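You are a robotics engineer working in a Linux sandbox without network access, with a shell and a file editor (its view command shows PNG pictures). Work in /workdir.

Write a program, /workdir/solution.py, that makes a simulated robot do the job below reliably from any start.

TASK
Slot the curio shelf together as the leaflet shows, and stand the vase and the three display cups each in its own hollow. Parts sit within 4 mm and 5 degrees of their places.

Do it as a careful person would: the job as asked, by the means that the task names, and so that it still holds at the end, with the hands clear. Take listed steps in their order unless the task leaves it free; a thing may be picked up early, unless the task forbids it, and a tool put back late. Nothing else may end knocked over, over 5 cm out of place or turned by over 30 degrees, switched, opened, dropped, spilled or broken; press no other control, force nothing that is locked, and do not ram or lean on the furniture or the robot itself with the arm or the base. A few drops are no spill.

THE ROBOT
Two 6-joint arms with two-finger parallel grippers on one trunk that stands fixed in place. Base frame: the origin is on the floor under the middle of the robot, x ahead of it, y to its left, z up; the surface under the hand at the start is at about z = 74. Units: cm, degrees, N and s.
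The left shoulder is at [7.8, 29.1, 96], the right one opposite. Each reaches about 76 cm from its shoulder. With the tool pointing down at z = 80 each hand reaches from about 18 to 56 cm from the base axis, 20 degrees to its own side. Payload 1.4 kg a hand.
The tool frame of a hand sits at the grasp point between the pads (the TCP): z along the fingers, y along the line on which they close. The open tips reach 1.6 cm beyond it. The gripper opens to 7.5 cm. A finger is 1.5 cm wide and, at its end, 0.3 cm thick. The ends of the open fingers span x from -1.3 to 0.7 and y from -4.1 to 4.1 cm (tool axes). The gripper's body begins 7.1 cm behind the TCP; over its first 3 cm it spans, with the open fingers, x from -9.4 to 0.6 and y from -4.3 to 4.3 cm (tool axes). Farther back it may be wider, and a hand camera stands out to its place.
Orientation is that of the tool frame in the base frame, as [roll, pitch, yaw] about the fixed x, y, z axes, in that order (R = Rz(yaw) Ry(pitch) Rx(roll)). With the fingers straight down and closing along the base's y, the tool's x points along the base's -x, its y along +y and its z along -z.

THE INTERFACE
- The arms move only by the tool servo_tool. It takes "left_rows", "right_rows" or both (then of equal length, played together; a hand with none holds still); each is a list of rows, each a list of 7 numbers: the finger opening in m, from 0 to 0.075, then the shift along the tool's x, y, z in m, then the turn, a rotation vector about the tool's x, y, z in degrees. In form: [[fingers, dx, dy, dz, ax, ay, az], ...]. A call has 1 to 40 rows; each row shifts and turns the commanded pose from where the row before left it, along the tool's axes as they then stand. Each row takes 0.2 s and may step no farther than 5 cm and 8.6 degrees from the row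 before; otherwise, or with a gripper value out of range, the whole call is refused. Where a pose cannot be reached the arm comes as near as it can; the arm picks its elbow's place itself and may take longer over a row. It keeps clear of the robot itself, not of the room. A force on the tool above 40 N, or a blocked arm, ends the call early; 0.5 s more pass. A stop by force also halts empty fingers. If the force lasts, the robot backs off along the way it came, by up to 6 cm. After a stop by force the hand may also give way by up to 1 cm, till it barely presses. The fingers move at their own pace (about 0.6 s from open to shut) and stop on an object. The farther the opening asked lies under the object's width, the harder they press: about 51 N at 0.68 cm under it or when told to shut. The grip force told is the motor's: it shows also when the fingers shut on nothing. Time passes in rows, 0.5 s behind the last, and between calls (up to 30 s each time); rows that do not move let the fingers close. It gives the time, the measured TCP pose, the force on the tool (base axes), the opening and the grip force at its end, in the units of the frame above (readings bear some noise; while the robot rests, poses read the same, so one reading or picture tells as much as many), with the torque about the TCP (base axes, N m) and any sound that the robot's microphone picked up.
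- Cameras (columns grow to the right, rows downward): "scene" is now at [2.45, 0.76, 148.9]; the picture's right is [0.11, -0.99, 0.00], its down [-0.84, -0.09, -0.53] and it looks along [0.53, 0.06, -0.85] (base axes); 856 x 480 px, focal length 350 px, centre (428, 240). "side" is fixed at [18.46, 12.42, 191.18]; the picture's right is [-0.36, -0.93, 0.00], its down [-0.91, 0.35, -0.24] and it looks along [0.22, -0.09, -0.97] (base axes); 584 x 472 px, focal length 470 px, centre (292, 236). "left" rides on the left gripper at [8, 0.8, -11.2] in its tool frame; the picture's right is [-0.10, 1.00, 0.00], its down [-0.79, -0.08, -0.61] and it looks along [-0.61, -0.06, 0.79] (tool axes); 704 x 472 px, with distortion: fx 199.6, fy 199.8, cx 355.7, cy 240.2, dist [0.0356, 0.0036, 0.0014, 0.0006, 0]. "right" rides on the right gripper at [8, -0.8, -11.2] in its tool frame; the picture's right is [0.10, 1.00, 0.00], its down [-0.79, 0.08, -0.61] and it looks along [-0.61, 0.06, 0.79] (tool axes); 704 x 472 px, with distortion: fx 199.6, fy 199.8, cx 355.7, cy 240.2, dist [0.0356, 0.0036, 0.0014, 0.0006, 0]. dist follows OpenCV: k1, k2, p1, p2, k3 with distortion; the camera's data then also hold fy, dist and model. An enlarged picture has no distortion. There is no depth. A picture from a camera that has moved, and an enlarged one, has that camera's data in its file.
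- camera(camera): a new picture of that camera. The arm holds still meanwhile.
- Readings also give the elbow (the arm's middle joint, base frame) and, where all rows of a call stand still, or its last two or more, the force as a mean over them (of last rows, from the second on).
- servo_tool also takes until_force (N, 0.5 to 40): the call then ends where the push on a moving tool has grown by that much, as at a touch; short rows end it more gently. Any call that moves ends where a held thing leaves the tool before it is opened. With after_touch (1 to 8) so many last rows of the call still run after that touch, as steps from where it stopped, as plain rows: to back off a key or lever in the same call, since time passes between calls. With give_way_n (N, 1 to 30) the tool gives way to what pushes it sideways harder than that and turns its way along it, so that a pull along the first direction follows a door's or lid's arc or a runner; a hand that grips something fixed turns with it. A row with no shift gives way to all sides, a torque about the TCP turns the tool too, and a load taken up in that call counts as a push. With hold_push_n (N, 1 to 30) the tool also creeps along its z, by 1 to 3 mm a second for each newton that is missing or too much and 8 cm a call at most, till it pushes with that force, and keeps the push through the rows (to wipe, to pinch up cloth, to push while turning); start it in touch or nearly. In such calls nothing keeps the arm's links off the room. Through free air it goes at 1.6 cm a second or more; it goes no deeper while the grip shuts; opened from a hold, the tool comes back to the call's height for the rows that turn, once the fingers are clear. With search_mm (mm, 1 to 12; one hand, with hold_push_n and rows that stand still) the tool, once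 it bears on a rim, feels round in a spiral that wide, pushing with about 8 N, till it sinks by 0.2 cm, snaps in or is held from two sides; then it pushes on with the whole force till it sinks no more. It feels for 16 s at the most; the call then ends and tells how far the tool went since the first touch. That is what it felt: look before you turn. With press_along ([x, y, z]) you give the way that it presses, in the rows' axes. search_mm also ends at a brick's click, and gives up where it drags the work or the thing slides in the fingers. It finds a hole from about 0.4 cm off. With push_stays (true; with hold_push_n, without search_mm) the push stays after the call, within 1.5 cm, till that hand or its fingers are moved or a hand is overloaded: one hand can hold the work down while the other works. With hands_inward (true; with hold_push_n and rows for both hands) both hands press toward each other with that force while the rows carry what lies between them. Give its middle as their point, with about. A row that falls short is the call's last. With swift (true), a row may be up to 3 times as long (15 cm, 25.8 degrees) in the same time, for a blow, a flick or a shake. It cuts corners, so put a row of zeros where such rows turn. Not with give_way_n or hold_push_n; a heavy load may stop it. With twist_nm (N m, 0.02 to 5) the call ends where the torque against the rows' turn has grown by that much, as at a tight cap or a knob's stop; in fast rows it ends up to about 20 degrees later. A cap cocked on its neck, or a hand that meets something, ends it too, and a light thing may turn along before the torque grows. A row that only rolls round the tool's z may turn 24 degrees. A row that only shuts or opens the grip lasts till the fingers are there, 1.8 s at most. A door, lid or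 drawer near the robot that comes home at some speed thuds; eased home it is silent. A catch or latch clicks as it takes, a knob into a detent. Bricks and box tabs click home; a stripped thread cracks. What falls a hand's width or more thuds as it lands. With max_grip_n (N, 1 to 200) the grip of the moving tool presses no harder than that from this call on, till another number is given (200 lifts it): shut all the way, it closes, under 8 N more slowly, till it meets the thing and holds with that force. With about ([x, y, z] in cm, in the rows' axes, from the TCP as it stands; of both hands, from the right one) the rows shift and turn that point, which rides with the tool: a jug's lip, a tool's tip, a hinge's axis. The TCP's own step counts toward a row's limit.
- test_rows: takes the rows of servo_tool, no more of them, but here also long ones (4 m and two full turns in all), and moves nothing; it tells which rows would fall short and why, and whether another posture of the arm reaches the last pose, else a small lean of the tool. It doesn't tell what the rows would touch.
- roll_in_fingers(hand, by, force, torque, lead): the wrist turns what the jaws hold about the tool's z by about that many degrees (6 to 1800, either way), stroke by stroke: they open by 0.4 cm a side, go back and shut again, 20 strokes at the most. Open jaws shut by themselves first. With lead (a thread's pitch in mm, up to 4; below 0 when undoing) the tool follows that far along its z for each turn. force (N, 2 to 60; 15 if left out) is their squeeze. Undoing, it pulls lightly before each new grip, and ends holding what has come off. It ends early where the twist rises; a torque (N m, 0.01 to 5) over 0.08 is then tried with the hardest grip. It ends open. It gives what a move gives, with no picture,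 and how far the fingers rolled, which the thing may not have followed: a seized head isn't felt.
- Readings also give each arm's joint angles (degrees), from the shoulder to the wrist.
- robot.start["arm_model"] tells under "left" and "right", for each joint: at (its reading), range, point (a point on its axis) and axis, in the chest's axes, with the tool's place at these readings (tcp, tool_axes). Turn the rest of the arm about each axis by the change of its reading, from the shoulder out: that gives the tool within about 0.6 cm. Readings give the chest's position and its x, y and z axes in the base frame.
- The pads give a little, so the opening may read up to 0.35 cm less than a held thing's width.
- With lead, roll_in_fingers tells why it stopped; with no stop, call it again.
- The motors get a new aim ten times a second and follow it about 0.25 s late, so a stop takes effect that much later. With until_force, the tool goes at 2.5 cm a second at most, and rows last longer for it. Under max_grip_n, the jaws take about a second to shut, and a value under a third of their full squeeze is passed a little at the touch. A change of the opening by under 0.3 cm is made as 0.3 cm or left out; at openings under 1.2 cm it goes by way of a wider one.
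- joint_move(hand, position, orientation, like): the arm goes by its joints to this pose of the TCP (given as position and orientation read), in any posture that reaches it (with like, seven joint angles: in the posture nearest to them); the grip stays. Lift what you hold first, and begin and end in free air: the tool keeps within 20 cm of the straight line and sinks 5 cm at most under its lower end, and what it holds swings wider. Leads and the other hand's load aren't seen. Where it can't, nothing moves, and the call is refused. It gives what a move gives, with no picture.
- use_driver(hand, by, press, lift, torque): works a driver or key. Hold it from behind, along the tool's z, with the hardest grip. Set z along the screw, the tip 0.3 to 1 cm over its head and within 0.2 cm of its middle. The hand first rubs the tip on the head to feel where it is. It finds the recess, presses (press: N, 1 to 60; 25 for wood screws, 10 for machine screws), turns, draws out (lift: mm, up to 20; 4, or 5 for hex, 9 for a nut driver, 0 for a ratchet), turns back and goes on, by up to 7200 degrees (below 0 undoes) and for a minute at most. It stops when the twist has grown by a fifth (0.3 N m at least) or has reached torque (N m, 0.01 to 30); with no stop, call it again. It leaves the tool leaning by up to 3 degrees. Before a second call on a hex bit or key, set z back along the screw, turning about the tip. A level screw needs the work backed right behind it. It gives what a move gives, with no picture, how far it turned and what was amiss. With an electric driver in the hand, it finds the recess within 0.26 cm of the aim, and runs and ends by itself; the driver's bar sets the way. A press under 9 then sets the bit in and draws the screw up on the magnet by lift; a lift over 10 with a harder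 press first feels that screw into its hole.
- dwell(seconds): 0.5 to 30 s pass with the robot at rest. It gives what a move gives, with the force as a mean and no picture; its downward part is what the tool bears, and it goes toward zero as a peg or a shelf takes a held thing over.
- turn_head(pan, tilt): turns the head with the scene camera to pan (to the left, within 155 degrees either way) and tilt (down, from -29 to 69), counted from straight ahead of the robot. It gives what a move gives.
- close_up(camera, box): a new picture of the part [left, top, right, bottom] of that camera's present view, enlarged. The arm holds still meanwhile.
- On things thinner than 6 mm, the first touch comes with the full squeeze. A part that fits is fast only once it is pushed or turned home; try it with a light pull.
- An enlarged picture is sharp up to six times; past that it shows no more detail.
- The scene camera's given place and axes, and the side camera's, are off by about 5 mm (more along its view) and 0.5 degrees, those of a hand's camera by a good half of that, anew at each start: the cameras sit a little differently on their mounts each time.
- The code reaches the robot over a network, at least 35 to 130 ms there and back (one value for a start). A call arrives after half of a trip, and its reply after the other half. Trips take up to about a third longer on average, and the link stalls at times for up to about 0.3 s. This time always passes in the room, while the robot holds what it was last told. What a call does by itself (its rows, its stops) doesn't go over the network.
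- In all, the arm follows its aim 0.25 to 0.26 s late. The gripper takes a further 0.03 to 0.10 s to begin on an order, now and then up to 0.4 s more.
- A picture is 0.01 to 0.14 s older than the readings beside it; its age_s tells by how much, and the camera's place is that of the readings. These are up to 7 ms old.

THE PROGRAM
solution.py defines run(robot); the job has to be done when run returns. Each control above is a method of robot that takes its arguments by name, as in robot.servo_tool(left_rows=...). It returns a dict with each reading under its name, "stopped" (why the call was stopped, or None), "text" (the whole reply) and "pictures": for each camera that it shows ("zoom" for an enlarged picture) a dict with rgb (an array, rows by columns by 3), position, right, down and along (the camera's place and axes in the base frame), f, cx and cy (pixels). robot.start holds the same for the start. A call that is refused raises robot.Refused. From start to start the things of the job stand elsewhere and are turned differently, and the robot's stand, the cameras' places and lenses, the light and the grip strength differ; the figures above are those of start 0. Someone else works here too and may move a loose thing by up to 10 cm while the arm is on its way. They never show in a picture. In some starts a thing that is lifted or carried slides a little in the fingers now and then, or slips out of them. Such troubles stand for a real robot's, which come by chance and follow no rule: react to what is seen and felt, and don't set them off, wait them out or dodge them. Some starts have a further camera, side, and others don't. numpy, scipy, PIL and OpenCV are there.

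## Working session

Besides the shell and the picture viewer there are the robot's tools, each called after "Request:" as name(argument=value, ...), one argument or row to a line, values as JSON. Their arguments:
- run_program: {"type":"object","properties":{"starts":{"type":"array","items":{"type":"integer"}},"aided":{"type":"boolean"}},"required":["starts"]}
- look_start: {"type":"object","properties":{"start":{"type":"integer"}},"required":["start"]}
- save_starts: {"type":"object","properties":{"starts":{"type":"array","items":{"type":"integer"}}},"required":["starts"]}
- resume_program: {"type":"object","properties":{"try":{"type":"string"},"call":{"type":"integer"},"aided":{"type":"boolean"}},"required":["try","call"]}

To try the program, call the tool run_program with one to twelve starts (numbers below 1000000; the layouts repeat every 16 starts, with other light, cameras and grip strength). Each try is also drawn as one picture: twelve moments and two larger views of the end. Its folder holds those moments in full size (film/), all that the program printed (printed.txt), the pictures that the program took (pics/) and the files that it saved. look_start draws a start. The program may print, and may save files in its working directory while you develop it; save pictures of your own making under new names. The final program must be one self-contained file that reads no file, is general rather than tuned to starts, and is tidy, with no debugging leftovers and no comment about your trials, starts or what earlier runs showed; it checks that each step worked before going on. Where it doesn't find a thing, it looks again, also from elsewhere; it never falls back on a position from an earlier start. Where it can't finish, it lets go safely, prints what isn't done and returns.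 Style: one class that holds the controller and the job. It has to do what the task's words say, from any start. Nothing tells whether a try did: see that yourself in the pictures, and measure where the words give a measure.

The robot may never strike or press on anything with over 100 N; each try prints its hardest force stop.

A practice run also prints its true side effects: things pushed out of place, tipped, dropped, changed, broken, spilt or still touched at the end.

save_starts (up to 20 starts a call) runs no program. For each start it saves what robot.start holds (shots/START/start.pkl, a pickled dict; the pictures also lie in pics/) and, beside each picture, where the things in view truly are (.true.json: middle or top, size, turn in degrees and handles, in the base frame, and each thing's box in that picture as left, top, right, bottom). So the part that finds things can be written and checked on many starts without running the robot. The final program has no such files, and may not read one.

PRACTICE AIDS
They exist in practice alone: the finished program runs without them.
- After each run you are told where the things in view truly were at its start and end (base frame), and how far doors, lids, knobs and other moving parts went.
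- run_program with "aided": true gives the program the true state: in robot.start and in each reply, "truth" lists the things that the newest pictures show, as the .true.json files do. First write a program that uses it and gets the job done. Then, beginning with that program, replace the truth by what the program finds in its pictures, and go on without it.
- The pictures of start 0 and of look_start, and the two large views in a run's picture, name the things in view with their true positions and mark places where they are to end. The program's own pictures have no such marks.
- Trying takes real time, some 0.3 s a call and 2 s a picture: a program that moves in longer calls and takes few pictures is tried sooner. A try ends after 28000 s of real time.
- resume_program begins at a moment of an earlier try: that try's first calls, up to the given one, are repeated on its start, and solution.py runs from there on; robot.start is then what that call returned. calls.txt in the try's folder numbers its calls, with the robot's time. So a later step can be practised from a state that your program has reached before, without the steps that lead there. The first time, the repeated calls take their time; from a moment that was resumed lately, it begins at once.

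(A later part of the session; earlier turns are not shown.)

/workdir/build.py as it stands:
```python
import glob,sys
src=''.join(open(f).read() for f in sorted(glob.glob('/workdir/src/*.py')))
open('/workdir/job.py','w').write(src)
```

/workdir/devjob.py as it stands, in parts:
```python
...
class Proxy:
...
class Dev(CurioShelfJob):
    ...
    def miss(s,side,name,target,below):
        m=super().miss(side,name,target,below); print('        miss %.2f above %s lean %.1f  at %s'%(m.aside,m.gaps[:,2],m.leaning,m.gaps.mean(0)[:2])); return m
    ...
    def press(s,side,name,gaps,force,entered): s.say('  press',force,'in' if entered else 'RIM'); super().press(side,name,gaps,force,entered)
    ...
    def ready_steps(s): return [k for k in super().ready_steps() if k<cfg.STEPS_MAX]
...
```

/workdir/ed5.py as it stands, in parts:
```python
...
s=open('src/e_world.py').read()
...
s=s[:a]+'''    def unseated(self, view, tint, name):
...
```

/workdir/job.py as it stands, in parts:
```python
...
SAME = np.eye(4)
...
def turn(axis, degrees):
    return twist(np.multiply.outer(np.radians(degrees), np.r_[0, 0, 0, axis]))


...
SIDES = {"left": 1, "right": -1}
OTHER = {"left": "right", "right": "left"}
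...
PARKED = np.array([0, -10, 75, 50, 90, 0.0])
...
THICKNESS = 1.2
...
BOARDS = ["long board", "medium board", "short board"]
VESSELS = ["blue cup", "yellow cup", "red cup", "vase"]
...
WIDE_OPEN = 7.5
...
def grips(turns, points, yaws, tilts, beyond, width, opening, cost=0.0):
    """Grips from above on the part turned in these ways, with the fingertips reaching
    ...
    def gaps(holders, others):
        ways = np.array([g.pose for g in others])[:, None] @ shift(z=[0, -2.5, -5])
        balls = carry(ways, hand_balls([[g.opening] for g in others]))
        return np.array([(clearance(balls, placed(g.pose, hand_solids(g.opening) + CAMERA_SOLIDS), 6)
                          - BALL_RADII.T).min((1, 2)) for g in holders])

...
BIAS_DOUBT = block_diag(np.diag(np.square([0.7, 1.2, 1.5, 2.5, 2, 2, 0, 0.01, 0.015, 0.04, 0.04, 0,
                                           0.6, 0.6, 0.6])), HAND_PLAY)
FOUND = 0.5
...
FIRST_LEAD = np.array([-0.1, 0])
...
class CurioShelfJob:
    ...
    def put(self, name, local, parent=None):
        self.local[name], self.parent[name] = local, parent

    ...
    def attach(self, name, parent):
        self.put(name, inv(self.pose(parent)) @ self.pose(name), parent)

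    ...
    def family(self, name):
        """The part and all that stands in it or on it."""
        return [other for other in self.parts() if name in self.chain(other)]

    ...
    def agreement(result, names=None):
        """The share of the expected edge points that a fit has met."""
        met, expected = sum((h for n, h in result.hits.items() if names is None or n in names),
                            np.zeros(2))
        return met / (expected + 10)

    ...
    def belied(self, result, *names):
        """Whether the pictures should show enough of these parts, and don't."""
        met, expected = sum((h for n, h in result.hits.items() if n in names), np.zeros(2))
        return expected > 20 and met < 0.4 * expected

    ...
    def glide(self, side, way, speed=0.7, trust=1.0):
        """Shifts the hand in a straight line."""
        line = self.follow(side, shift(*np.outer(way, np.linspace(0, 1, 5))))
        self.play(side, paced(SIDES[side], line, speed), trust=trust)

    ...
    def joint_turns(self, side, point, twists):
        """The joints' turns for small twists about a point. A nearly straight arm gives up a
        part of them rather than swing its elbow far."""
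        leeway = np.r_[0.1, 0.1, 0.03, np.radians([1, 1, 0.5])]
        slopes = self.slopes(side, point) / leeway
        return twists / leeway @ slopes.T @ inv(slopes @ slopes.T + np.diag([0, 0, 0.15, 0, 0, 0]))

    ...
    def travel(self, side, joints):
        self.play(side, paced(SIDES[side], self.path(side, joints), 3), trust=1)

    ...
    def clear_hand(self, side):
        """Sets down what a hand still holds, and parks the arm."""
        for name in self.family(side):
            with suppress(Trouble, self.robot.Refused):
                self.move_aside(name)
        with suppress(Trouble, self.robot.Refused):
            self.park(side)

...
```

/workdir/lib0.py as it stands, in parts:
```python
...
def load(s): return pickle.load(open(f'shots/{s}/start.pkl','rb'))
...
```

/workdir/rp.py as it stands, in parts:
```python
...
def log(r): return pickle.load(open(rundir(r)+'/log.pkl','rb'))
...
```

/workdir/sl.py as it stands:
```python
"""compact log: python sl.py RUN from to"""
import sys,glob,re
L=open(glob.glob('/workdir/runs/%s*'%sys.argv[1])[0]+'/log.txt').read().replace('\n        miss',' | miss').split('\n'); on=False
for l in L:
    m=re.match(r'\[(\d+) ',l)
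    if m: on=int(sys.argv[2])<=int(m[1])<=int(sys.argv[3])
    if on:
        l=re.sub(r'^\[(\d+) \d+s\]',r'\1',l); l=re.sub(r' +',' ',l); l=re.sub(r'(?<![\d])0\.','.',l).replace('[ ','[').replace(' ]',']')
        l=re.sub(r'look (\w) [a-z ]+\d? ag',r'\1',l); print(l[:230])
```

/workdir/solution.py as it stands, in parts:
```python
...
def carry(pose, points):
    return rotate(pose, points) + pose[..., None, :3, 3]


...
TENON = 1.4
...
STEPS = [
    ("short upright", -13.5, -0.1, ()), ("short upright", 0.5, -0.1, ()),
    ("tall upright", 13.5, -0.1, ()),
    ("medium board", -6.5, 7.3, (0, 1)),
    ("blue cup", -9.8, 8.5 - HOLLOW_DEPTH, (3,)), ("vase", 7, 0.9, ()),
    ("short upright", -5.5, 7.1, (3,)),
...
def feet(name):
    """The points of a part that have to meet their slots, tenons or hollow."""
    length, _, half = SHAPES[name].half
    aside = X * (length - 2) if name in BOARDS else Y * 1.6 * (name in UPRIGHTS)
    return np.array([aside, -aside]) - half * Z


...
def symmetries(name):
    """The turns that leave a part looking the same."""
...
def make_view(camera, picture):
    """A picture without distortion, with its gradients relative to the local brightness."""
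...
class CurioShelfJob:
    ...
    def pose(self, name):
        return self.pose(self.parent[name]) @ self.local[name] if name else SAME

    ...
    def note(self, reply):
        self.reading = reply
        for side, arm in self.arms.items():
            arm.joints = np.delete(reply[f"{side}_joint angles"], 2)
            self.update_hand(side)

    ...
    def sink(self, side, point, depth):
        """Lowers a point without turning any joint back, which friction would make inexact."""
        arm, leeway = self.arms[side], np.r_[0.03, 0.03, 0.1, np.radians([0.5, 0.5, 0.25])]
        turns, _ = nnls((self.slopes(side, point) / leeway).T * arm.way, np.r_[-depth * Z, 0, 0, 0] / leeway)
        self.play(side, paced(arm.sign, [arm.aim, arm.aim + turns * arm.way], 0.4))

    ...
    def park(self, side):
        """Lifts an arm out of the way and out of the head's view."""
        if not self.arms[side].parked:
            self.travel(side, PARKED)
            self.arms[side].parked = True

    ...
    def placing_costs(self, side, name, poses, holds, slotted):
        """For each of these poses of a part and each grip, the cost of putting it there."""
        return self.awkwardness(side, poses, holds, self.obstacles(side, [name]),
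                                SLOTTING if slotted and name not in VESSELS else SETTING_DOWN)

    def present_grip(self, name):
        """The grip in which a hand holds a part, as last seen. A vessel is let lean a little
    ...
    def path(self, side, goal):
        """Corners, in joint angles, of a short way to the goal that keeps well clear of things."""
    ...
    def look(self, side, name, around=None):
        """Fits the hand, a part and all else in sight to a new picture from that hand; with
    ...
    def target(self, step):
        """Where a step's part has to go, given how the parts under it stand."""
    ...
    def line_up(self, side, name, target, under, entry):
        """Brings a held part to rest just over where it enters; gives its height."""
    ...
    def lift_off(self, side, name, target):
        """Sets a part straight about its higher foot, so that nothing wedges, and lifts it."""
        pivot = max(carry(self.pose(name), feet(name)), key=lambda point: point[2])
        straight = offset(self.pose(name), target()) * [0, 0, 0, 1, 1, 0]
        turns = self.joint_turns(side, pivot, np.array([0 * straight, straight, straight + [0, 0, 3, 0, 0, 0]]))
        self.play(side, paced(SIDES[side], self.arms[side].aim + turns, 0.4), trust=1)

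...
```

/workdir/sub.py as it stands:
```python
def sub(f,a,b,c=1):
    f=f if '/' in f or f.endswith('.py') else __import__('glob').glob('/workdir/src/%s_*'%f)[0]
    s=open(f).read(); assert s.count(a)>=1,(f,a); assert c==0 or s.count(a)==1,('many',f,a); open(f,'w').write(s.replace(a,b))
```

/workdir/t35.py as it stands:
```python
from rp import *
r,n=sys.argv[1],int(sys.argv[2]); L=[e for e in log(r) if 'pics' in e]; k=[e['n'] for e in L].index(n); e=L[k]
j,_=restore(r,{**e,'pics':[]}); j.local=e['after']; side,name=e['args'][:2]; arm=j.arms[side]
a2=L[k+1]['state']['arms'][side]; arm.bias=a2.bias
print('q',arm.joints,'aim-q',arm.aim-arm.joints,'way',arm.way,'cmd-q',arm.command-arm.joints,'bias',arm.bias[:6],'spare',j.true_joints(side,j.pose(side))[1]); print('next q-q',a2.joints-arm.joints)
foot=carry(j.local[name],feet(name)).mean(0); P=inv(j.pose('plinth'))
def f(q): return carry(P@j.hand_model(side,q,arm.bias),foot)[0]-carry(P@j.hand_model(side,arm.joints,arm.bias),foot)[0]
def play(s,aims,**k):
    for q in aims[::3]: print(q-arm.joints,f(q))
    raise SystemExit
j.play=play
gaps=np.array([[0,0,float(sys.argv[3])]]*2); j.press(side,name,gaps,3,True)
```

```bash
cd /workdir && cat > resume.py <<'E'
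"""helpers for resume_program experiments: restore the logged state of an earlier dev run"""
import pickle,copy,glob,time
from devjob import *
from types import SimpleNamespace as NS
def restore(robot,run,n,cls=Dev):
    L=pickle.load(open(glob.glob('/workdir/runs/%s*'%run)[0]+'/log.pkl','rb')); e=[e for e in L if e['n']==n][0]
    pics={c:robot.camera(camera=c)['pictures'][c] for c in('left','right','scene')}
    p=Proxy(robot); p.start={**robot.start,'pictures':pics}; j=cls(p); j.log=[]; j.dropped=set(); j.luck=np.random.default_rng(0); j.t0=time.time()
    j.lenses['scene']=make_view('scene',pics['scene']); vars(j).update(copy.deepcopy(e['state'])); j.note(robot.start); return j
E
cat > exp2.py <<'E'
from resume import *
class X(Dev):
    split=False
    def foot(s,side,name):
        return carry(s.pose(name),feet(name)).mean(0)-carry(s.target(s.step),feet(name)).mean(0)
    def play(s,side,aims,rest=3,trust=0.0,**o):
        if not s.split: return super().play(side,aims,rest,trust,**o)
        arm=s.arms[side]; q0=s.q0
        for k in range(0,len(aims),2):
            super().play(side,aims[k:k+2],0,trust if k+2>=len(aims) else 0,**o)
            print('   ',k,'aim',arm.aim-q0,'q',arm.joints-q0,'cmd',arm.command-s.c0,'foot',s.foot(side,s.name))
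def run(robot):
    j=restore(robot,'026_start96',593,X); side,name=j.side,j.name='right','short upright 2'; j.step=step=j.ready_steps()[0]
    j.look(side,name); target=lambda:j.target(step); under=['plinth']+[j.built[k] for k in STEPS[step][3]]
    costs = j.placing_costs(side, name, target() @ symmetries(name), [j.present_grip(name)], 'plinth'); j.local[name] = j.local[name] @ inv(symmetries(name)[costs.argmin()])
    print('grip',j.local[name],'hand',j.pose(side))
    for split in (True,False):
        h=j.line_up(side,name,target,under,TENON); j.sink(side,carry(j.pose(name),feet(name)).mean(0),h-TENON+.55); m=j.miss(side,name,target,under)
        j.q0=j.arms[side].joints.copy(); j.c0=j.arms[side].command.copy(); j.split=split; j.press(side,name,m.gaps,3,True); j.split=False; m=j.miss(side,name,target,under)
        j.lift_off(side,name,target); j.park('left')
E
cat > exp_solution.py <<'E'
import sys,contextlib,traceback; sys.path.insert(0,'/workdir')
import exp2
def run(robot):
    with open('log.txt','w') as f, contextlib.redirect_stdout(f):
        try: exp2.run(robot)
        except Exception: traceback.print_exc(file=f)
    print(''.join(open('log.txt').readlines()[-4:]))
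E
cp exp_solution.py solution.py; sed -n 588,596p runs/026_start96/calls.txt
```

```text
588 1281.1 s close_up
589 1284.7 s servo_tool
590 1284.8 s close_up
591 1286.4 s servo_tool
592 1289.5 s servo_tool
593 1289.8 s close_up
594 1297.5 s servo_tool
595 1297.6 s close_up
596 1297.8 s close_up
```

Request:
resume_program(
  try="026_start96",
  call=592,
  aided=true,
)

```text
start 96: the program ran to its end; ended at 1393 s after 61 calls; force stops 0; side effects: cs short4 is still touched; picture: runs/028_start96/film.png
truly, at the start (base frame, cm): shelf plinth middle [55.1, 16.6, 75.3], turned -93.0 degrees; short upright middle [44.3, -11.9, 79.0], turned -84.0 degrees; short upright middle [44.9, -17.8, 79.0], turned -84.0 degrees; short upright middle [45.5, -23.8, 79.0], turned -84.0 degrees; short upright middle [53.9, -10.9, 79.0], turned -84.0 degrees; short upright middle [54.5, -16.9, 79.0], turned -84.0 degrees; tall upright middle [55.1, -22.8, 82.6], turned -84.0 degrees; medium shelf board middle [31.5, 29.3, 74.6], turned -85.0 degrees; display cup middle [50.7, 42.1, 75.5], turned 132.0 degrees; long shelf board middle [41.9, 14.9, 74.6], turned -97.0 degrees; display cup middle [66.2, 53.4, 75.5], turned 97.0 degrees; short shelf board middle [32.9, -7.0, 74.6], turned -66.0 degrees; display cup middle [40.0, 46.5, 75.5], turned 42.0 degrees; bud vase middle [64.1, 42.1, 78.8], turned 5.0 degrees; notched bearer middle [46.5, -47.2, 75.0], turned 0.0 degrees; drip pan middle [46.5, -36.5, 75.1], turned 0.0 degrees
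truly, at the end (base frame, cm): shelf plinth middle [55.1, 16.6, 75.3], turned -93.0 degrees; short upright middle [55.7, 30.0, 79.6], turned -93.0 degrees; short upright middle [55.3, 22.0, 86.8], turned -93.0 degrees; short upright middle [55.0, 17.8, 94.0], turned -92.0 degrees; short upright middle [55.1, 16.0, 79.6], turned -93.0 degrees; short upright middle [54.6, 8.2, 98.6], turned -93.0 degrees; tall upright middle [54.4, 3.1, 83.2], turned -93.0 degrees; medium shelf board middle [55.3, 23.0, 83.2], turned -93.0 degrees; display cup middle [55.4, 26.4, 85.0], turned 76.0 degrees; long shelf board middle [54.8, 12.6, 90.4], turned -93.0 degrees; display cup middle [54.9, 12.8, 92.2], turned 60.0 degrees; short shelf board middle [32.9, -7.0, 74.6], turned -66.0 degrees; display cup middle [40.0, 46.5, 75.5], turned 42.0 degrees; bud vase middle [54.6, 9.6, 81.0], turned -12.0 degrees; leaflet middle [79.2, 4.1, 87.3], turned -98.0 degrees; slotted block middle [49.6, -17.3, 75.0], turned -84.0 degrees
[51 1370s]   press 3 in
[56 1382s]   look r short upright 2 ag 0.77/0.80 hand [-0.06  0.08 -0.01] 0.3° part [-0.01 -0.    0.01] 0.3° err [-0.06  0.09  0.03] yaw 0.1
        miss 0.53 above [1.48 1.4 ] lean 1.9  at [0.09 0.52]
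   ** call 57 short upright at [54.6  8.1 98.5] -93.0 nearest known [54.3  7.5 97. ]
```

```bash
cd /workdir; cut -c1-220 runs/028_start96/log.txt
```

```text
[1 1290s]   look r short upright 2 ag 0.73/0.74 hand [-0.02 -0.04 -0.09] 0.2° part [ 0.05 -0.02 -0.11] 2.8°
grip [[-0.01 -0.45 -0.89  1.93]
 [-1.    0.    0.01 -0.02]
 [ 0.    0.89 -0.45  1.31]
 [ 0.    0.    0.    1.  ]] hand [[ -0.5   -0.11   0.86  54.42]
 [ -0.06   0.99   0.1  -16.51]
 [ -0.86  -0.    -0.51  84.2 ]
 [  0.     0.     0.     1.  ]]
[4 1298s]   look r short upright 2 ag 0.74/0.80 hand [ 0.04  0.1  -0.41] 0.2° part [-0.16  0.01  0.16] 4.9° err [-0.06  0.13  0.01] yaw -0.3
        miss 0.33 above [3.16 2.92] lean 4.3  at [ 0.04 -0.32]
[4 1298s]   watch left
[6 1305s]   look l short upright 2 ag 0.75/0.79 hand [ 0.08 -0.01  0.18] 0.4° part [ 0.03 -0.01 -0.04] 1.4°
[10 1310s]   look r short upright 2 ag 0.81/0.81 hand [-0.05 -0.01  0.03] 0.3° part [-0.01  0.01  0.01] 0.2° err [-0.08  0.04  0.05] yaw -0.1
        miss 0.16 above [2.47 2.45] lean 0.6  at [-0.15  0.03]
[14 1316s]   look r short upright 2 ag 0.76/0.78 hand [ 0.   -0.01 -0.05] 0.2° part [-0.01  0.    0.01] 0.1° err [-0.1  -0.01  0.02] yaw -0.3
        miss 0.08 above [0.54 0.51] lean 0.6  at [-0.08  0.01]
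[14 1316s]   press 3 in
    0 aim [-0.15 -0.28  0.26  0.03 -0.71 -0.41] q [ 0.   0.   0.5 -0.5 -0.1 -0.3] cmd [-0.32  1.49  0.04 -0.3  -1.73 -0.4 ] foot [-0.1  -0.01  0.29]
    2 aim [-0.15 -0.43  0.96 -0.54 -1.58 -1.32] q [ 0.   0.   0.8 -1.  -0.6 -1.2] cmd [-0.33 -0.01  0.74 -0.88 -2.6  -1.31] foot [-0.12  0.05  0.15]
    4 aim [-0.18 -0.65  1.66 -0.54 -1.79 -1.46] q [-0.1 -0.2  1.4 -1.5 -0.7 -1.4] cmd [-0.46 -0.22  1.44 -0.21 -2.64 -0.98] foot [-0.09 -0.05  0.06]
    6 aim [-0.23 -0.13  1.23  0.1  -0.85 -0.47] q [-0.2 -0.3  1.7 -1.4 -0.4 -0.6] cmd [-0.67  2.1  -1.29  1.26 -0.47  0.94] foot [-0.08 -0.2  -0.04]
    8 aim [-0.03  1.11 -0.33  1.11  0.8   1.21] q [ 0.  -0.1 -0.5  0.7  0.6  1.2] cmd [ 0.05  3.33 -2.85  2.28  1.18  2.62] foot [-0.03 -0.02  0.87]
   ** call 20 short upright at [54.6  8.  95.1] -95.0 nearest known [54.6  7.7 94.5]
    10 aim [ 0.43  2.06 -1.48  1.93  2.03  2.49] q [ 0.5  0.9 -2.2  1.8  1.7  2.1] cmd [ 0.51  4.29 -4.    3.09  2.4   3.91] foot [-0.08  0.31  0.87]
    12 aim [ 0.66  1.77 -0.76  1.94  1.64  2.25] q [ 0.6  0.5 -1.1  0.5  1.9  1.7] cmd [ 0.74  2.2  -0.99  2.16  0.61  2.26] foot [-0.03  0.36  0.87]
    14 aim [ 0.22  0.61  1.33  0.93 -0.42  0.32] q [ 0.1  0.2  1.2 -1.3  1.2  0.3] cmd [-0.4   1.04  1.11  0.59 -1.44  0.33] foot [ 0.05 -0.21 -0.04]
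    16 aim [-0.55 -0.14  2.78 -0.38 -2.69 -1.99] q [-0.4 -0.4  2.1 -2.3 -0.9 -1.7] cmd [-1.17  0.29  2.56 -0.72 -3.72 -1.97] foot [ 0.11 -0.25 -0.05]
    18 aim [-0.82  0.23  2.54 -0.89 -3.42 -2.81] q [-0.8 -0.4  2.2 -2.7 -2.2 -2.7] cmd [-1.44  2.46  0.02 -1.23 -4.45 -2.8 ] foot [ 0.26 -0.26 -0.16]
    20 aim [-0.33  1.11  1.36  0.02 -2.18 -1.51] q [-0.4 -0.2  1.6 -1.8 -1.8 -1.9] cmd [-0.25  3.34 -1.16  1.18 -1.81 -0.1 ] foot [-0.04 -0.01 -0.13]
    22 aim [ 0.32  1.64  0.56  1.66 -0.24  0.68] q [ 0.   0.2  0.9 -0.6  0.   0.4] cmd [ 0.4   3.87 -1.96  2.83  0.14  2.09] foot [-0.17 -0.02 -0.14]
    24 aim [0.46 1.71 0.5  2.72 0.76 1.9 ] q [0.3 0.5 0.2 0.3 1.  1.7] cmd [ 0.52  3.93 -1.57  3.88  1.13  3.32] foot [-0.28  0.06 -0.07]
    26 aim [0.17 1.69 0.75 2.58 0.28 1.46] q [ 0.   0.5  0.5 -0.2  1.   1.3] cmd [-0.45  3.71  0.52  2.25 -0.75  1.48] foot [-0.03 -0.2  -0.16]
    28 aim [-0.05  1.66  1.09  1.93 -0.83  0.31] q [-0.1  0.5  0.8 -0.7  0.6  0.3] cmd [-0.67  3.41  0.87  1.6  -1.86  0.32] foot [ 0.02 -0.27 -0.29]
    30 aim [-0.02  1.56  1.34  1.86 -1.13  0.05] q [ 0.   0.5  0.7 -0.7  0.6  0.1] cmd [-0.5   2.43  1.11  1.52 -2.15  0.06] foot [-0.02 -0.19 -0.22]
    0 aim [-0.01  1.03  1.02  0.58 -0.26  0.07] q [ 0.1  0.4  0.7 -0.7  0.7  0.2] cmd [-0.28  2.36 -0.35  0.99 -0.59  0.79] foot [-0.06 -0.12 -0.11]
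    2 aim [-0.    0.59  0.75 -0.49  0.46  0.1 ] q [ 0.   0.4  0.7 -0.8  0.8  0.2] cmd [-0.27  1.92 -0.62 -0.07  0.13  0.81] foot [ 0.05 -0.2  -0.07]
    4 aim [ 0.1  0.4  0.7 -0.8  0.8  0.2] q [ 0.1  0.4  0.7 -0.8  0.8  0.2] cmd [-0.27  1.83 -0.67 -0.29  0.27  0.81] foot [-0.02 -0.12 -0.07]
[36 1338s]   look r short upright 2 ag 0.69/0.77 hand [-0.05  0.08  0.1 ] 0.1° part [-0.02  0.    0.01] 0.2° err [-0.11  0.09  0.02] yaw -0.7
        miss 0.06 above [0.07 0.01] lean 1.0  at [-0.04 -0.02]
[41 1352s]   look r short upright 2 ag 0.79/0.81 hand [ 0.04 -0.1  -0.08] 0.1° part [0.   0.01 0.  ] 0.1° err [-0.04  0.06 -0.02] yaw 0.3
        miss 0.40 above [3.38 3.4 ] lean 0.4  at [-0.28 -0.27]
[41 1352s]   watch left
[43 1360s]   look l short upright 2 ag 0.80/0.81 hand [-0.03 -0.    0.16] 0.3° part [ 0.02 -0.   -0.02] 0.7°
[47 1365s]   look r short upright 2 ag 0.79/0.79 hand [ 0.03 -0.01 -0.01] 0.1° part [-0.01  0.    0.01] 0.2° err [-0.05  0.07  0.01] yaw 0.2
        miss 0.17 above [1.92 1.93] lean 0.2  at [-0.16  0.05]
[51 1370s]   look r short upright 2 ag 0.81/0.78 hand [-0.04  0.04  0.06] 0.1° part [ 0.  0. -0.] 0.1° err [-0.08  0.07  0.05] yaw 0.1
        miss 0.16 above [1.15 1.15] lean 0.3  at [-0.14  0.08]
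[51 1370s]   press 3 in
[56 1382s]   look r short upright 2 ag 0.77/0.80 hand [-0.06  0.08 -0.01] 0.3° part [-0.01 -0.    0.01] 0.3° err [-0.06  0.09  0.03] yaw 0.1
        miss 0.53 above [1.48 1.4 ] lean 1.9  at [0.09 0.52]
   ** call 57 short upright at [54.6  8.1 98.5] -93.0 nearest known [54.3  7.5 97. ]
```

```bash
cd /workdir && cat > ed13.py <<'E'
from sub import sub
sub('f','''    def joint_turns(self, side, point, twists):
        """The joints' turns for small twists about a point. A nearly straight arm gives up a
        part of them rather than swing its elbow far."""
        leeway = np.r_[0.1, 0.1, 0.03, np.radians([1, 1, 0.5])]
        slopes = self.slopes(side, point) / leeway
        return twists / leeway @ slopes.T @ inv(slopes @ slopes.T + np.diag([0, 0, 0.15, 0, 0, 0]))
''','''    def joint_turns(self, side, point, twists, reluctance=CALM_ELBOW):
        """The joints' turns for small twists about a point; reluctant joints do less of them."""
        leeway = np.r_[0.1, 0.1, 0.06, np.radians([1, 1, 0.5])]
        slopes = self.slopes(side, point) / leeway
        return twists / leeway @ slopes.T @ inv(slopes @ slopes.T + np.diag(reluctance))
''')
sub('a','''RUN_UP = ''','''CALM_ELBOW = np.array([0, 0, 0.15, 0, 0, 0])
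STILL_ELBOW = np.array([0, 1e6, 1e6, 0, 0, 0])
RUN_UP = ''')
sub('h','''        turns = self.joint_turns(side, middle, np.outer(np.minimum(2 * time, 1), home) + sway)
''','''        turns = (self.joint_turns(side, middle, np.outer(np.minimum(2 * time, 1), home))
                 + self.joint_turns(side, middle, sway, STILL_ELBOW))
''')
E
python ed13.py && python t35.py 026_start96 606 1.02 | tail -11; python t35.py 026_start103 456 1.06 | tail -11;  python t35.py 026_start96 36 1.06 2>&1| tail -1; python sl.py 026_start96 36 50 | cut -c1-60; python sl.py 026_start103 603 640 | cut -c1-200
```

```text
[-0.02  0.11 -0.17  0.2  -0.23 -0.  ] [-0.03 -0.04 -0.07]
[-0.02  0.31  0.18 -0.28 -1.23 -1.41] [-0.12 -0.18 -0.5 ]
[ 0.16  0.51  0.53  0.09 -0.44 -1.55] [ 0.24 -0.37 -0.93]
[-0.26  0.73  0.84  0.32  0.21  1.52] [ 0.43 -0.13 -1.35]
[0.04 0.97 1.12 0.52 0.56 3.36] [ 0.14 -0.42 -1.78]
[0.41 1.21 1.4  0.52 0.13 0.1 ] [ 0.41 -0.85 -2.25]
[-0.37  1.33  1.48 -0.23 -2.18 -3.14] [ 0.69 -0.53 -2.51]
[-0.43  1.46  1.56 -0.14 -2.43 -1.29] [ 0.41 -0.6  -2.75]
[0.34 1.58 1.65 1.34 0.14 1.68] [ 0.58 -1.13 -2.97]
[0.12 1.71 1.73 1.66 0.19 1.53] [ 0.94 -1.09 -3.2 ]
[-0.03  1.83  1.82  1.34 -1.13  0.11] [ 0.85 -1.17 -3.46]
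[ 0.01  0.2  -0.1   0.18  0.04 -0.05] [ 0.03 -0.04 -0.16]
[-0.1   0.36  0.27 -0.08 -1.22 -1.15] [-0.12 -0.19 -0.55]
[ 0.14  0.51  0.63  0.15 -0.3  -1.4 ] [ 0.12 -0.45 -0.98]
[-0.23  0.71  0.98 -0.04  0.51  1.21] [ 0.4  -0.37 -1.33]
[ 0.27  0.95  1.31 -0.03  1.3   2.71] [ 0.04 -0.62 -1.74]
[ 0.58  1.19  1.64  0.24  0.83 -0.15] [ 0.15 -1.05 -2.27]
[-0.64  1.31  1.72 -0.01 -2.31 -2.61] [ 0.52 -0.92 -2.51]
[-0.65  1.42  1.81  0.   -2.39 -0.98] [ 0.26 -1.   -2.68]
[0.57 1.54 1.9  0.97 1.19 1.19] [ 0.25 -1.49 -2.93]
[0.29 1.66 1.98 1.26 1.21 1.05] [ 0.61 -1.59 -3.16]
[-0.01  1.77  2.07  1.24 -0.38 -0.02] [ 0.51 -1.7  -3.39]
[-0.    2.3   1.05  0.12 -1.63  0.1 ] [-0.84 -1.2  -2.93]
36 l .77/.79 hand [-.05 .22 -.23] .1° part [-.05 -. .04] 1.3
36 PLACE left short upright 5 on plinth
39 l .66/.85 hand [.41 -.31 .15] 1.8° part [-.03 .01 .01] 1.
39 watch right
41 r .84/.84 hand [.98 -.04 -.98] 3.3° part [.02 -. -.03] 1.
45 l .75/.83 hand [.06 .09 -.01] .1° part [-.01 -.01 .01] .3
49 l .71/.82 hand [.01 .04 -.04] .2° part [.02 -. -.] .5° er
49 press 3 in
603 r .87/.71 hand [. -.01 .02] .1° part [.06 . .01] .8°
603 PLACE right short board on plinth
606 r .75/.79 hand [-.04 .66 -.03] .7° part [-.09 . -.01] 3.8° err [. .03 -.06] yaw -.2 | miss 1.00 above [3.17 2.92] lean 1.9 at [-.49 .69]
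606 watch left
608 l .81/.82 hand [.14 .06 -.01] .2° part [-.15 -.05 .03] .5°
612 r .80/.82 hand [.01 .01 .03] .2° part [.15 .06 -.05] .5° err [-.02 .11 -.03] yaw .5 | miss .20 above [2.03 2.11] lean .7 at [-.11 .14]
616 r .78/.82 hand [-.01 -.03 .05] .2° part [. . .02] .0° err [-.03 .09 -.08] yaw .3 | miss .17 above [2.03 2.03] lean .3 at [-.12 -.05]
620 r .82/.81 hand [. -.05 .01] .0° part [. -. .] .1° err [-.08 .12 -.03] yaw .3 | miss .17 above [1.17 1.18] lean .4 at [-.1 -.1]
620 press 3 RIM
625 r .82/.83 hand [-.09 . -.16] .3° part [. -. .01] .1° err [.01 -.04 -.01] yaw -.1 | miss .05 above [.76 .61] lean 2.1 at [.03 .02]
625 press 6 in
630 r .79/.80 hand [-.04 -.05 .05] .3° part [. -. .02] .2° err [.01 -.09 -.02] yaw .5 | miss .14 above [.84 .5] lean 3.6 at [.09 .02]
630 press 10 in
635 r .83/.81 hand [.02 -.14 .05] .2° part [.02 -.01 -.01] .4° err [.02 -.14 -.02] yaw .2 | miss .15 above [.94 .6] lean 5.3 at [.06 .07]
637 NOT IN real 1697s robot 1292s
637 HANDOVER short board [40.49 -2.78 105.83] cost 5.6
640 r .78/.78 hand [-.02 .01 -.02] .0° part [.01 .01 .02] .4°
640 TAKE left short board w 1.2 at [-2.03 1.56 .] q [21. 31. 86. 30. 25. 83.]
```

```bash
cd /workdir && python build.py && python - <<'E'
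from sub import sub
sub('exp2.py','for split in (True,False):','for split in (False,)*6:')
sub('exp2.py',"print('grip',j.local[name],'hand',j.pose(side))","")
sub('exp2.py',"j.lift_off(side,name,target); j.park('left')","j.lift_off(side,name,target)")
E
```

```text
(no output)
```

Request:
resume_program(
  try="026_start96",
  call=592,
  aided=true,
)

```text
start 96: the program ran to its end; ended at 1530 s after 127 calls; force stops 0; side effects: cs short4 is still touched; picture: runs/029_start96/film.png
truly, at the start (base frame, cm): shelf plinth middle [55.1, 16.6, 75.3], turned -93.0 degrees; short upright middle [44.3, -11.9, 79.0], turned -84.0 degrees; short upright middle [44.9, -17.8, 79.0], turned -84.0 degrees; short upright middle [45.5, -23.8, 79.0], turned -84.0 degrees; short upright middle [53.9, -10.9, 79.0], turned -84.0 degrees; short upright middle [54.5, -16.9, 79.0], turned -84.0 degrees; tall upright middle [55.1, -22.8, 82.6], turned -84.0 degrees; medium shelf board middle [31.5, 29.3, 74.6], turned -85.0 degrees; display cup middle [50.7, 42.1, 75.5], turned 132.0 degrees; long shelf board middle [41.9, 14.9, 74.6], turned -97.0 degrees; display cup middle [66.2, 53.4, 75.5], turned 97.0 degrees; short shelf board middle [32.9, -7.0, 74.6], turned -66.0 degrees; display cup middle [40.0, 46.5, 75.5], turned 42.0 degrees; bud vase middle [64.1, 42.1, 78.8], turned 5.0 degrees; notched bearer middle [46.5, -47.2, 75.0], turned 0.0 degrees; drip pan middle [46.5, -36.5, 75.1], turned 0.0 degrees
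truly, at the end (base frame, cm): shelf plinth middle [55.1, 16.6, 75.3], turned -93.0 degrees; short upright middle [55.7, 30.0, 79.6], turned -93.0 degrees; short upright middle [55.2, 22.0, 86.8], turned -93.0 degrees; short upright middle [55.0, 17.7, 94.0], turned -93.0 degrees; short upright middle [55.0, 16.0, 79.6], turned -93.0 degrees; short upright middle [54.4, 7.7, 97.4], turned -93.0 degrees; tall upright middle [54.4, 3.1, 83.2], turned -93.0 degrees; medium shelf board middle [55.3, 23.0, 83.2], turned -93.0 degrees; display cup middle [55.4, 26.4, 85.0], turned 75.0 degrees; long shelf board middle [54.8, 12.5, 90.4], turned -93.0 degrees; display cup middle [54.8, 12.7, 92.2], turned 59.0 degrees; short shelf board middle [32.9, -7.0, 74.6], turned -66.0 degrees; display cup middle [40.0, 46.5, 75.5], turned 42.0 degrees; bud vase middle [54.6, 9.6, 81.0], turned -12.0 degrees; leaflet middle [79.2, 4.1, 87.3], turned -98.0 degrees; slotted block middle [49.6, -17.3, 75.0], turned -84.0 degrees
        miss 0.07 above [0.94 0.93] lean 0.2  at [-0.07 -0.  ]
[118 1512s]   press 3 in
[123 1524s]   look r short upright 2 ag 0.79/0.76 hand [ 0.03  0.05 -0.05] 0.1° part [-0.01 -0.    0.01] 0.1° err [-0.09  0.19 -0.01] yaw -0.3
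        miss 0.10 above [0.09 0.09] lean 0.6  at [-0.08 -0.04]
```

```bash
cd /workdir; grep -B1 -A2 press runs/029_start96/log.txt | grep miss
```

```text
        miss 0.06 above [0.37 0.29] lean 1.4  at [-0.05 -0.  ]
        miss 0.05 above [ 0.1  -0.01] lean 1.9  at [-0.04  0.02]
        miss 0.08 above [0.85 0.82] lean 0.5  at [-0.08 -0.  ]
        miss 0.09 above [0.11 0.08] lean 0.6  at [-0.09 -0.01]
        miss 0.07 above [1.   0.97] lean 0.6  at [-0.07  0.02]
        miss 0.09 above [0.16 0.14] lean 0.4  at [-0.08  0.02]
        miss 0.13 above [1.02 0.99] lean 0.7  at [-0.12  0.05]
        miss 0.16 above [0.13 0.13] lean 0.5  at [-0.16  0.01]
        miss 0.08 above [1.15 1.1 ] lean 1.0  at [-0.07  0.03]
        miss 0.15 above [0.14 0.13] lean 0.3  at [-0.15 -0.03]
        miss 0.07 above [0.94 0.93] lean 0.2  at [-0.07 -0.  ]
        miss 0.10 above [0.09 0.09] lean 0.6  at [-0.08 -0.04]
```

```bash
cd /workdir && grep -n "parked" src/*.py dry.py seq.py devjob.py | cut -c1-170; python sl.py 026_start102 396 420 | cut -c1-210;  python sl.py 026_start102 470 548 | cut -c1-210
```

```text
src/f_arms.py:9:                               parked=False, snags=[], bias=np.zeros(len(BIAS_DOUBT)),
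src/f_arms.py:71:        commands, arm.parked = [arm.command], False
src/f_arms.py:187:        if not self.arms[side].parked:
src/f_arms.py:189:            self.arms[side].parked = True
src/h_job.py:48:            if not self.arms[OTHER[side]].parked and not self.family(OTHER[side]):
src/h_job.py:332:            if not arm.parked:
src/h_job.py:339:            if arm.grip and not arm.parked:
398 l .85/.71 hand [-.02 .04 .04] .1° part [.03 -. -.01] .1° err [-. .02 -.09] yaw .9 | miss .13 above [.02 .02] lean .5 at [-.11 -.04]
403 l .79/.74 hand [.03 .01 -.11] .1° part [.03 -.03 -.01] .2° err [-.01 .02 -.01] yaw .1 | miss .08 above [-.01 -.02] lean .2 at [-.04 -.06]
403 placed real 1010s robot 754s
 ** call 404 short upright at [54.4 13.1 87.1] -83.0 nearest known [55.7 13.3 86.8]
 ** call 404 tall upright at [57.2 -5.7 83.6] -82.0 nearest known [58.2 -5.5 83.3]
 ** call 404 medium shelf board at [54.7 14.1 83.5] -82.0 nearest known [55.5 14.3 83.2]
 ** call 404 display cup at [53.9 17.3 85.2] 88.0 nearest known [54.9 17.5 85.8]
 !! call 404 ['left hand out of reach, approached as far as the arm can: row 5 (row 5: the arm would meet the other arm; short by 2.9 cm and 6.0 degrees)'] [35.6, 43.5, .0, 106.8, -58.0, 145.4, 75.0] [37.0, 12.
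Setback: the left arm stopped: out of reach.
415 SURVEY 2s missing [] built 8 off {}
415 TAKE left yellow cup w 5.1 at [-.26 -.45 1.26] q [-10. 32. 130. -17. 126. 38.]
417 l .85/.86 hand [.25 .3 -.18] .4° part [-.01 -.01 -.] .0°
419 l .79/.78 hand [.03 .05 -.11] .3° part [-.05 .05 .] .0°
471 r .90/.80 hand [-.13 .46 .11] .3° part [-.01 .03 -.01] .1°
473 r .74/.78 hand [.04 .03 .07] .1° part [-.01 .02 -.01] .1°
475 r .75/.74 hand [-.07 -.06 -.07] .1° part [-.02 -.01 -.02] .0°
476 width 1.12 56.0
478 r .78/.80 hand [-.08 .13 -.04] .2° part [1.54 -.03 1.09] 3.6°
478 PLACE right short upright 2 on plinth
481 r .70/.79 hand [-.44 .53 -.3] .5° part [-.3 .02 .22] 7.9° err [-.16 -.15 .] yaw 1.9 | miss .37 above [2.97 2.52] lean 8.1 at [.2 .3]
481 watch left
483 l .62/.73 hand [.12 .28 .22] .5° part [-.24 -. .14] .6°
487 r .65/.80 hand [-.17 -.04 .13] .3° part [.11 .03 -.07] 1.8° err [-.14 -. .08] yaw 1.5 | miss 2.67 above [3.81 3.78] lean 2.5 at [-2.17 -1.54]
491 r .60/.77 hand [.02 -.02 -.02] .0° part [.01 . -.] .1° err [-.11 .03 .04] yaw 1.9 | miss 2.24 above [1.58 1.54] lean .7 at [-1.7 -1.45]
495 r .58/.78 hand [.01 -.08 -.01] .1° part [.02 . -.01] .1° err [-.17 . .04] yaw 2.0 | miss 2.34 above [1.46 1.45] lean .2 at [-1.77 -1.53]
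499 r .63/.78 hand [. .09 .07] .1° part [. -.04 .01] 2.1° err [-.06 -. -.03] yaw .2 | miss 1.70 above [1.54 1.43] lean 1.9 at [-1.15 -1.21]
503 r .62/.78 hand [.03 -.04 .03] .1° part [.01 -. -.01] .1° err [-.08 . .02] yaw .3 | miss 2.11 above [1.44 1.42] lean .4 at [-1.66 -1.3]
507 r .64/.78 hand [.03 -.03 .04] .1° part [-.01 .01 .01] .2° err [-.02 -.04 .03] yaw .3 | miss 1.53 above [1.49 1.42] lean 1.5 at [-1.12 -1.03]
509 NOT IN real 1252s robot 943s
509 HANDOVER short upright 2 [36.01 9.96 104.65] cost 6.1
511 r .78/.80 hand [-.43 .52 -.4] .9° part [.41 .02 -.29] 1.8°
511 TAKE left short upright 2 w 5.8 at [-1.38 . -.32] q [9. -4. 123. 37. 40. 98.]
514 l .79/.77 hand [-.11 .21 -.28] .6° part [-.11 .12 -.03] 2.1° err [.01 -.21 .16] yaw 2.4
517 l .79/.76 hand [.02 .06 -.02] .1° part [-. -. .] .1° err [.09 -.24 .11] yaw 2.3
520 l .74/.76 hand [-.02 -.07 -.02] .1° part [. . -.] .1° err [.09 -.17 .07] yaw 2.3
521 width 5.68 55.9
525 l .86/.77 hand [.02 .03 -.03] .0° part [-.01 -.04 .09] .2°
525 PLACE left short upright 2 on plinth
529 l .85/.81 hand [-.18 -.1 .19] .5° part [-.05 . .06] .3° err [-.04 -.1 .06] yaw -.5 | miss .37 above [4.6 4.58] lean .7 at [.36 .08]
529 watch right
531 r .80/.80 hand [-.36 .24 -.17] .4° part [.01 -.03 -.] .3°
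535 l .83/.79 hand [-.02 -.02 .03] .1° part [.01 .02 -.01] .1° err [-.02 -.12 .08] yaw -.1 | miss .90 above [2.18 2.18] lean .2 at [.53 .73]
539 l .83/.79 hand [.02 .01 .04] .1° part [.03 . -.03] .0° err [-.08 -.08 -.04] yaw .1 | miss .79 above [1.76 1.78] lean .5 at [.53 .58]
543 l .88/.81 hand [-.01 -.05 -.] .1° part [. -. -.02] .0° err [-.06 -.1 .] yaw -.2 | miss .77 above [1.42 1.41] lean .5 at [.58 .51]
545 NOT IN real 1343s robot 1016s
545 PLACE left short upright 2 on plinth
548 l .86/.82 hand [.07 .1 -.] .2° part [-.03 -. .07] .2° err [-.09 -.07 -.03] yaw .2 | miss .44 above [3.91 3.88] lean .8 at [-. .43]
548 watch right
```

```bash
cd /workdir && cat t36.py; python t36.py 021 022 023 024 026 2>&1 | cut -c1-250 | tail -30; python sl.py 026_start101 340 362 | cut -c1-200; python sl.py 026_start101 538 556 | cut -c1-200
```

```text
import sys,glob,re,numpy as np
D={}
for d in [d for a in sys.argv[1:] for d in sorted(glob.glob('/workdir/runs/%s*'%a))]:
    mode=''
    for l in open(d+'/log.txt'):
        m=re.search(r'\] (TAKE|PLACE|HANDOVER)| (width) ',l)
        if m: mode=(m[1] or m[2]) if not (mode=='HANDOVER' and m[1]=='TAKE') else 'TAKE2'
        m=re.match(r'\[(\d+) .*look \w (.*?) ag ([\d.]+)/([\d.]+)',l)
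        if m: D.setdefault((re.sub(r' \d|blue |red |yellow |long |medium |short (?=b)','',m[2]),mode),[]).append((float(m[3]),d[-2:],m[1]))
for k,v in sorted(D.items()):
    v.sort(); a=np.array([x[0] for x in v]); print(k,len(a),np.percentile(a,[2,10,50]).round(2),' '.join('%.2f@%s/%s'%x for x in v[:4]))
('board', 'HANDOVER') 113 [0.66 0.74 0.84] 0.57@83/296 0.63@44/234 0.65@44/215 0.69@44/193
('board', 'PLACE') 802 [0.75 0.79 0.85] 0.60@46/368 0.61@62/311 0.65@46/351 0.66@46/320
('board', 'TAKE') 485 [0.54 0.81 0.89] 0.04@57/550 0.20@76/159 0.25@66/138 0.27@39/238
('board', 'TAKE2') 353 [0.71 0.78 0.84] 0.55@61/479 0.68@59/477 0.69@71/310 0.70@44/186
('board', 'width') 239 [0.66 0.73 0.82] 0.59@44/191 0.62@83/294 0.64@44/270 0.65@46/150
('cup', 'PLACE') 643 [0.55 0.61 0.71] 0.42@71/366 0.45@67/462 0.47@66/550 0.47@69/427
('cup', 'TAKE') 451 [0.62 0.68 0.8 ] 0.02@07/660 0.04@64/202 0.08@85/362 0.57@41/162
('cup', 'width') 120 [0.66 0.69 0.76] 0.63@52/193 0.64@82/365 0.66@57/360 0.67@02/443
('short upright', 'HANDOVER') 38 [0.63 0.71 0.79] 0.63@32/423 0.63@41/231 0.70@67/334 0.70@69/511
('short upright', 'PLACE') 1473 [0.6  0.66 0.75] 0.51@44/520 0.51@60/242 0.52@41/255 0.53@67/70
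('short upright', 'TAKE') 789 [0.65 0.69 0.8 ] 0.00@56/14 0.00@57/240 0.00@88/16 0.00@88/18
('short upright', 'TAKE2') 128 [0.63 0.7  0.79] 0.56@41/431 0.57@49/260 0.60@49/388 0.65@32/355
('short upright', 'width') 246 [0.6  0.66 0.76] 0.53@69/509 0.56@71/400 0.57@67/55 0.60@46/17
('tall upright', 'HANDOVER') 4 [0.72 0.74 0.8 ] 0.71@84/103 0.80@36/82 0.81@52/93 0.81@68/103
('tall upright', 'PLACE') 275 [0.52 0.63 0.72] 0.40@46/406 0.41@46/400 0.43@46/397 0.43@46/410
('tall upright', 'TAKE') 164 [0.49 0.7  0.83] 0.42@46/380 0.45@46/384 0.46@46/378 0.46@46/382
('tall upright', 'TAKE2') 12 [0.69 0.71 0.74] 0.68@52/103 0.71@68/113 0.71@84/106 0.72@36/88
('tall upright', 'width') 46 [0.59 0.7  0.77] 0.38@46/387 0.61@66/101 0.62@67/97 0.65@32/84
('vase', 'PLACE') 224 [0.58 0.67 0.75] 0.49@82/232 0.51@66/234 0.54@02/276 0.56@84/263
('vase', 'TAKE') 167 [0.62 0.66 0.76] 0.14@02/253 0.59@84/250 0.60@84/252 0.62@49/221
('vase', 'width') 42 [0.64 0.72 0.82] 0.64@02/271 0.64@84/257 0.65@52/223 0.70@49/224
344 SURVEY 1s missing [] built 7 off {}
344 TAKE left long board w 5.8 at [3.49 . 1.33] q [40. 53. 78. 43. 79. -45.]
346 l .93/.85 hand [-.11 -.05 -.19] .5° part [-.03 .02 .] .1°
 ** call 347 long shelf board at [39.9 11.5 74.6] -89.0 nearest known [40.9 3.5 74.6]
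348 l .45/.68 hand [.04 -.03 .] .3° part [-.88 -2.11 .] .3°
350 l .45/.68 hand [.06 .05 -.01] .1° part [-.01 .05 -.] .0°
352 l .47/.70 hand [-.11 .09 -.04] .1° part [-.04 .04 -.] .0°
Setback: the left hand has no hold of the long board.
360 SURVEY 3s missing [] built 7 off {}
360 TAKE left long board w 5.8 at [3.76 . 1.25] q [36. 48. 89. 44. 87. -50.]
362 l .83/.80 hand [-.12 -.15 -.13] .6° part [-.02 -.02 -.] .1°
539 SURVEY 2s missing [] built 11 off {}
539 TAKE right short board w 5.8 at [-5. . 1.31] q [34. 25. 134. -1. 63. -51.]
541 r .82/.77 hand [-.35 .25 -.21] .7° part [-.03 .1 -.] .0°
543 r .84/.80 hand [.03 -. -.04] .0° part [.04 .07 .] .0°
545 r .81/.78 hand [-. .04 -.01] .1° part [.01 -.01 -.] .0°
547 r .81/.78 hand [.03 -.04 -.05] .1° part [. -.01 .] .0°
 ** call 548 short shelf board at [34.7 -2.1 74.6] -83.0 nearest known [32.1 -2.3 74.6]
Setback: the right hand has no hold of the short board.
555 SURVEY 3s missing [] built 11 off {}
555 TAKE right short board w 5.8 at [3.49 . 1.33] q [48. 43. 96. 30. 79. -49.]
```

```bash
cd /workdir && cat > ed14.py <<'E'
from sub import sub
# parking order
sub('f','''                               parked=False, snags=[], bias=np.zeros(len(BIAS_DOUBT)),
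                               doubt=BIAS_DOUBT.copy())''','''                               snags=[], bias=np.zeros(len(BIAS_DOUBT)), doubt=BIAS_DOUBT.copy())''')
sub('f','''        commands, arm.parked = [arm.command], False
''','''        commands = [arm.command]
        if side not in self.at_work:
            self.at_work.insert(0, side)
''')
sub('f','''        if not self.arms[side].parked:
            self.travel(side, PARKED)
            self.arms[side].parked = True
''','''        if side in self.at_work:
            self.travel(side, PARKED)
            self.at_work.remove(side)
''')
sub('e','''        self.room = [block''','''        self.at_work = list(SIDES)
        self.room = [block''')
sub('h','''        """Surveys the table from the head, with both arms out of the way."""
        for side in SIDES:
''','''        """Parks the arms, the one that came last first, and surveys the table from the head."""
        for side in list(self.at_work):
''')
sub('h','''if not self.arms[OTHER[side]].parked and not self.family(OTHER[side]):''','''if OTHER[side] in self.at_work and not self.family(OTHER[side]):''')
sub('h','''        for side in sorted(SIDES, key=self.family):
            arm = self.arms[side]
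            if not arm.parked:
                arm.snags.append(self.pose(side))
''','''        for side in sorted(SIDES, key=self.family):
            arm = self.arms[side]
            if side in self.at_work:
                arm.snags.append(self.pose(side))
''')
sub('h','''            if arm.grip and not arm.parked:''','''            if arm.grip and side in self.at_work:''')
sub('h','''        for side in SIDES:
            self.clear_hand(side)''','''        for side in sorted(SIDES, key=self.family):
            self.clear_hand(side)''')
# line-up that fails
sub('h','''        """Brings a held part to rest just over where it enters; gives its height."""''','''        """Brings a held part to rest just over where it enters; gives its height, if it does."""''')
sub('h','''        return miss.gaps[:, 2].mean()
''','''        return miss.gaps[:, 2].mean() if aside < (0.4 if under else 1.5) else None
''')
sub('h','''        height = self.line_up(side, name, target, under, entry)
''','''        height = self.line_up(side, name, target, under, entry)
        if height is None:
            self.glide(side, 3 * Z)
            return False
''')
sub('h','''        self.strays.pop(name, None)
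        self.attach(name, side)''','''        self.strays.pop(name, None)
        self.lead = FIRST_LEAD
        self.attach(name, side)''')
sub('h','''        self.misses, self.lead = 0, FIRST_LEAD
        self.put(name, inv''','''        self.misses = 0
        self.put(name, inv''')
sub('h','''        base = self.parent[name]
        if (self.belied(result, name) or self.belied(result, base)
                or self.agreement(result, self.family(base or name)) < FOUND - 0.1):''','''        base, least = self.parent[name], FOUND if name in BOARDS else FOUND - 0.1
        if (self.belied(result, name) or self.belied(result, base)
                or self.agreement(result, self.family(base or name)) < least):''')
# grips for toppled things
sub('b','''                        flat, 0, 5.8, WIDE_OPEN, cost=1))
    if name == "vase":
        return grips([SAME], [(0, 0, top - 0.3)], range(0, 360, 10), range(-20, 81, 10), 0.9, 2.6, 5)
''','''                        flat, 0, 5.8, WIDE_OPEN, cost=1)
                + grips(turns @ turn(X, 90), [(0, y, 1.6) for y in (4 - top, 0, top - 4)], (90,),
                        (-20, 0, 20, 40), 1.3, THICKNESS, 3.6, cost=4))
    if name == "vase":
        return (grips([SAME], [(0, 0, top - 0.3)], range(0, 360, 10), range(-20, 81, 10), 0.9, 2.6, 5)
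                + grips([SAME], [(0, 0, -0.7)], range(0, 360, 30), (-110, -90, -70, 90, 110), 1, 4.9, 7,
                        cost=2))
''')
sub('g','''        turns = rng.normal(size=(count, 3)) * ([0, 0, 3] if name in VESSELS else 1.6)
''','''        turns = rng.normal(0, 1.6, (count, 3))
''')
E
python ed14.py && python build.py && python ev2.py 026_start9[78] | cut -c1-2500; cat t39.py
```

```text
== 97 96(TR tall upR) D tall 2.9; 105 !tall is out of reach.; 230(TL vase) D vase 2.0; 335(PL u1) Not in place: tall, long board, yellow cup, short upright, short upright, short board, red cup
== 98 56(TR u4) D u4 3.1; 65 S built 1 off {u4: [-1.2, 0.2, 1.2]}; 117(TR tall upR) D tall 3.0; 126 S built 2 off {tall: [-1.0, 0.2, 1.0]}; 126 !tall is out of reach.; 130 S built 2 off {tall: [-0.9, 0.2, 1.0]}; 130 !tall is out of reach.; 134 S built 2 off {tall: [-0.9, 0.2, 1.0]}; 134 !tall is out of reach.; 138 S built 2 off {tall: [-0.9, 0.2, 1.0]}; 138 !tall is out of reach.; 142 S built 2 off {tall: [-0.9, 0.2, 1.0]}; 142 !tall is out of reach.; 146 S built 2 off {tall: [-0.9, 0.2, 1.0]}; 146 !tall is out of reach.; 150 S built 2 off {tall: [-0.9, 0.2, 0.9]}; 194(PL medium board) S built 3 off {tall: [-0.6, 0.1, 0.6]}; 241(TL vase) D vase 3.3; 250 !vase is out of reach.; 282(TL u3) D u3 3.1; 331(PL u3) Not in place: tall, vase, long board, yellow cup, short upright, short upright, short board, red cup
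"""replay surveys with strays: python t39.py RUN:n .. -> v/a.png"""
from rp import *
import time
from devjob import TRUE
ims=[]
class V(CurioShelfJob):
    def find_stray(s,name,view,tint):
        t=time.time(); super().find_stray(name,view,tint)
        if name in s.local:
            c=[t for t in s.truth if t['name']==TRUE.get(name,'display cup' if 'cup' in name else name[:13])]; k=min(c,key=lambda t:norm(t['centre']-s.pose(name)[:3,3]))
            print('  ',name,s.parent[name],'ag %.2f'%s.agreement(s.fit([view],{name:SEATED})),'err',s.pose(name)[:3,3]-k['centre'],'z axis',s.pose(name)[:3,2],'x axis',s.pose(name)[:3,0],'%.0fs'%(time.time()-t)); s.c=s.pose(name)[:3,3]
        else: print('  ',name,'NOT FOUND'); s.c=s.strays[name][:3,3]
for a in sys.argv[1:]:
    r,n=a.split(':'); e=[e for e in log(r) if 'survey' in e and e['n']==int(n)][0]; print(a)
    j,_=restore(r,e); j.__class__=V; j.truth=e['truth']; jp,fo,c=e['survey']; v=make_view('scene',dict(rgb=cv2.imdecode(jp,1),f=fo,cx=c[0],cy=c[1])); j.survey(v)
    c=j.spots(v,j.c[None])[0]*1.5; ims.append(cv2.getRectSubPix(overlay(j,v,z=1.5),(440,440),(round(c[0]),round(c[1]))))
mont(ims,'v/a.png',cols=3,g=1)
```

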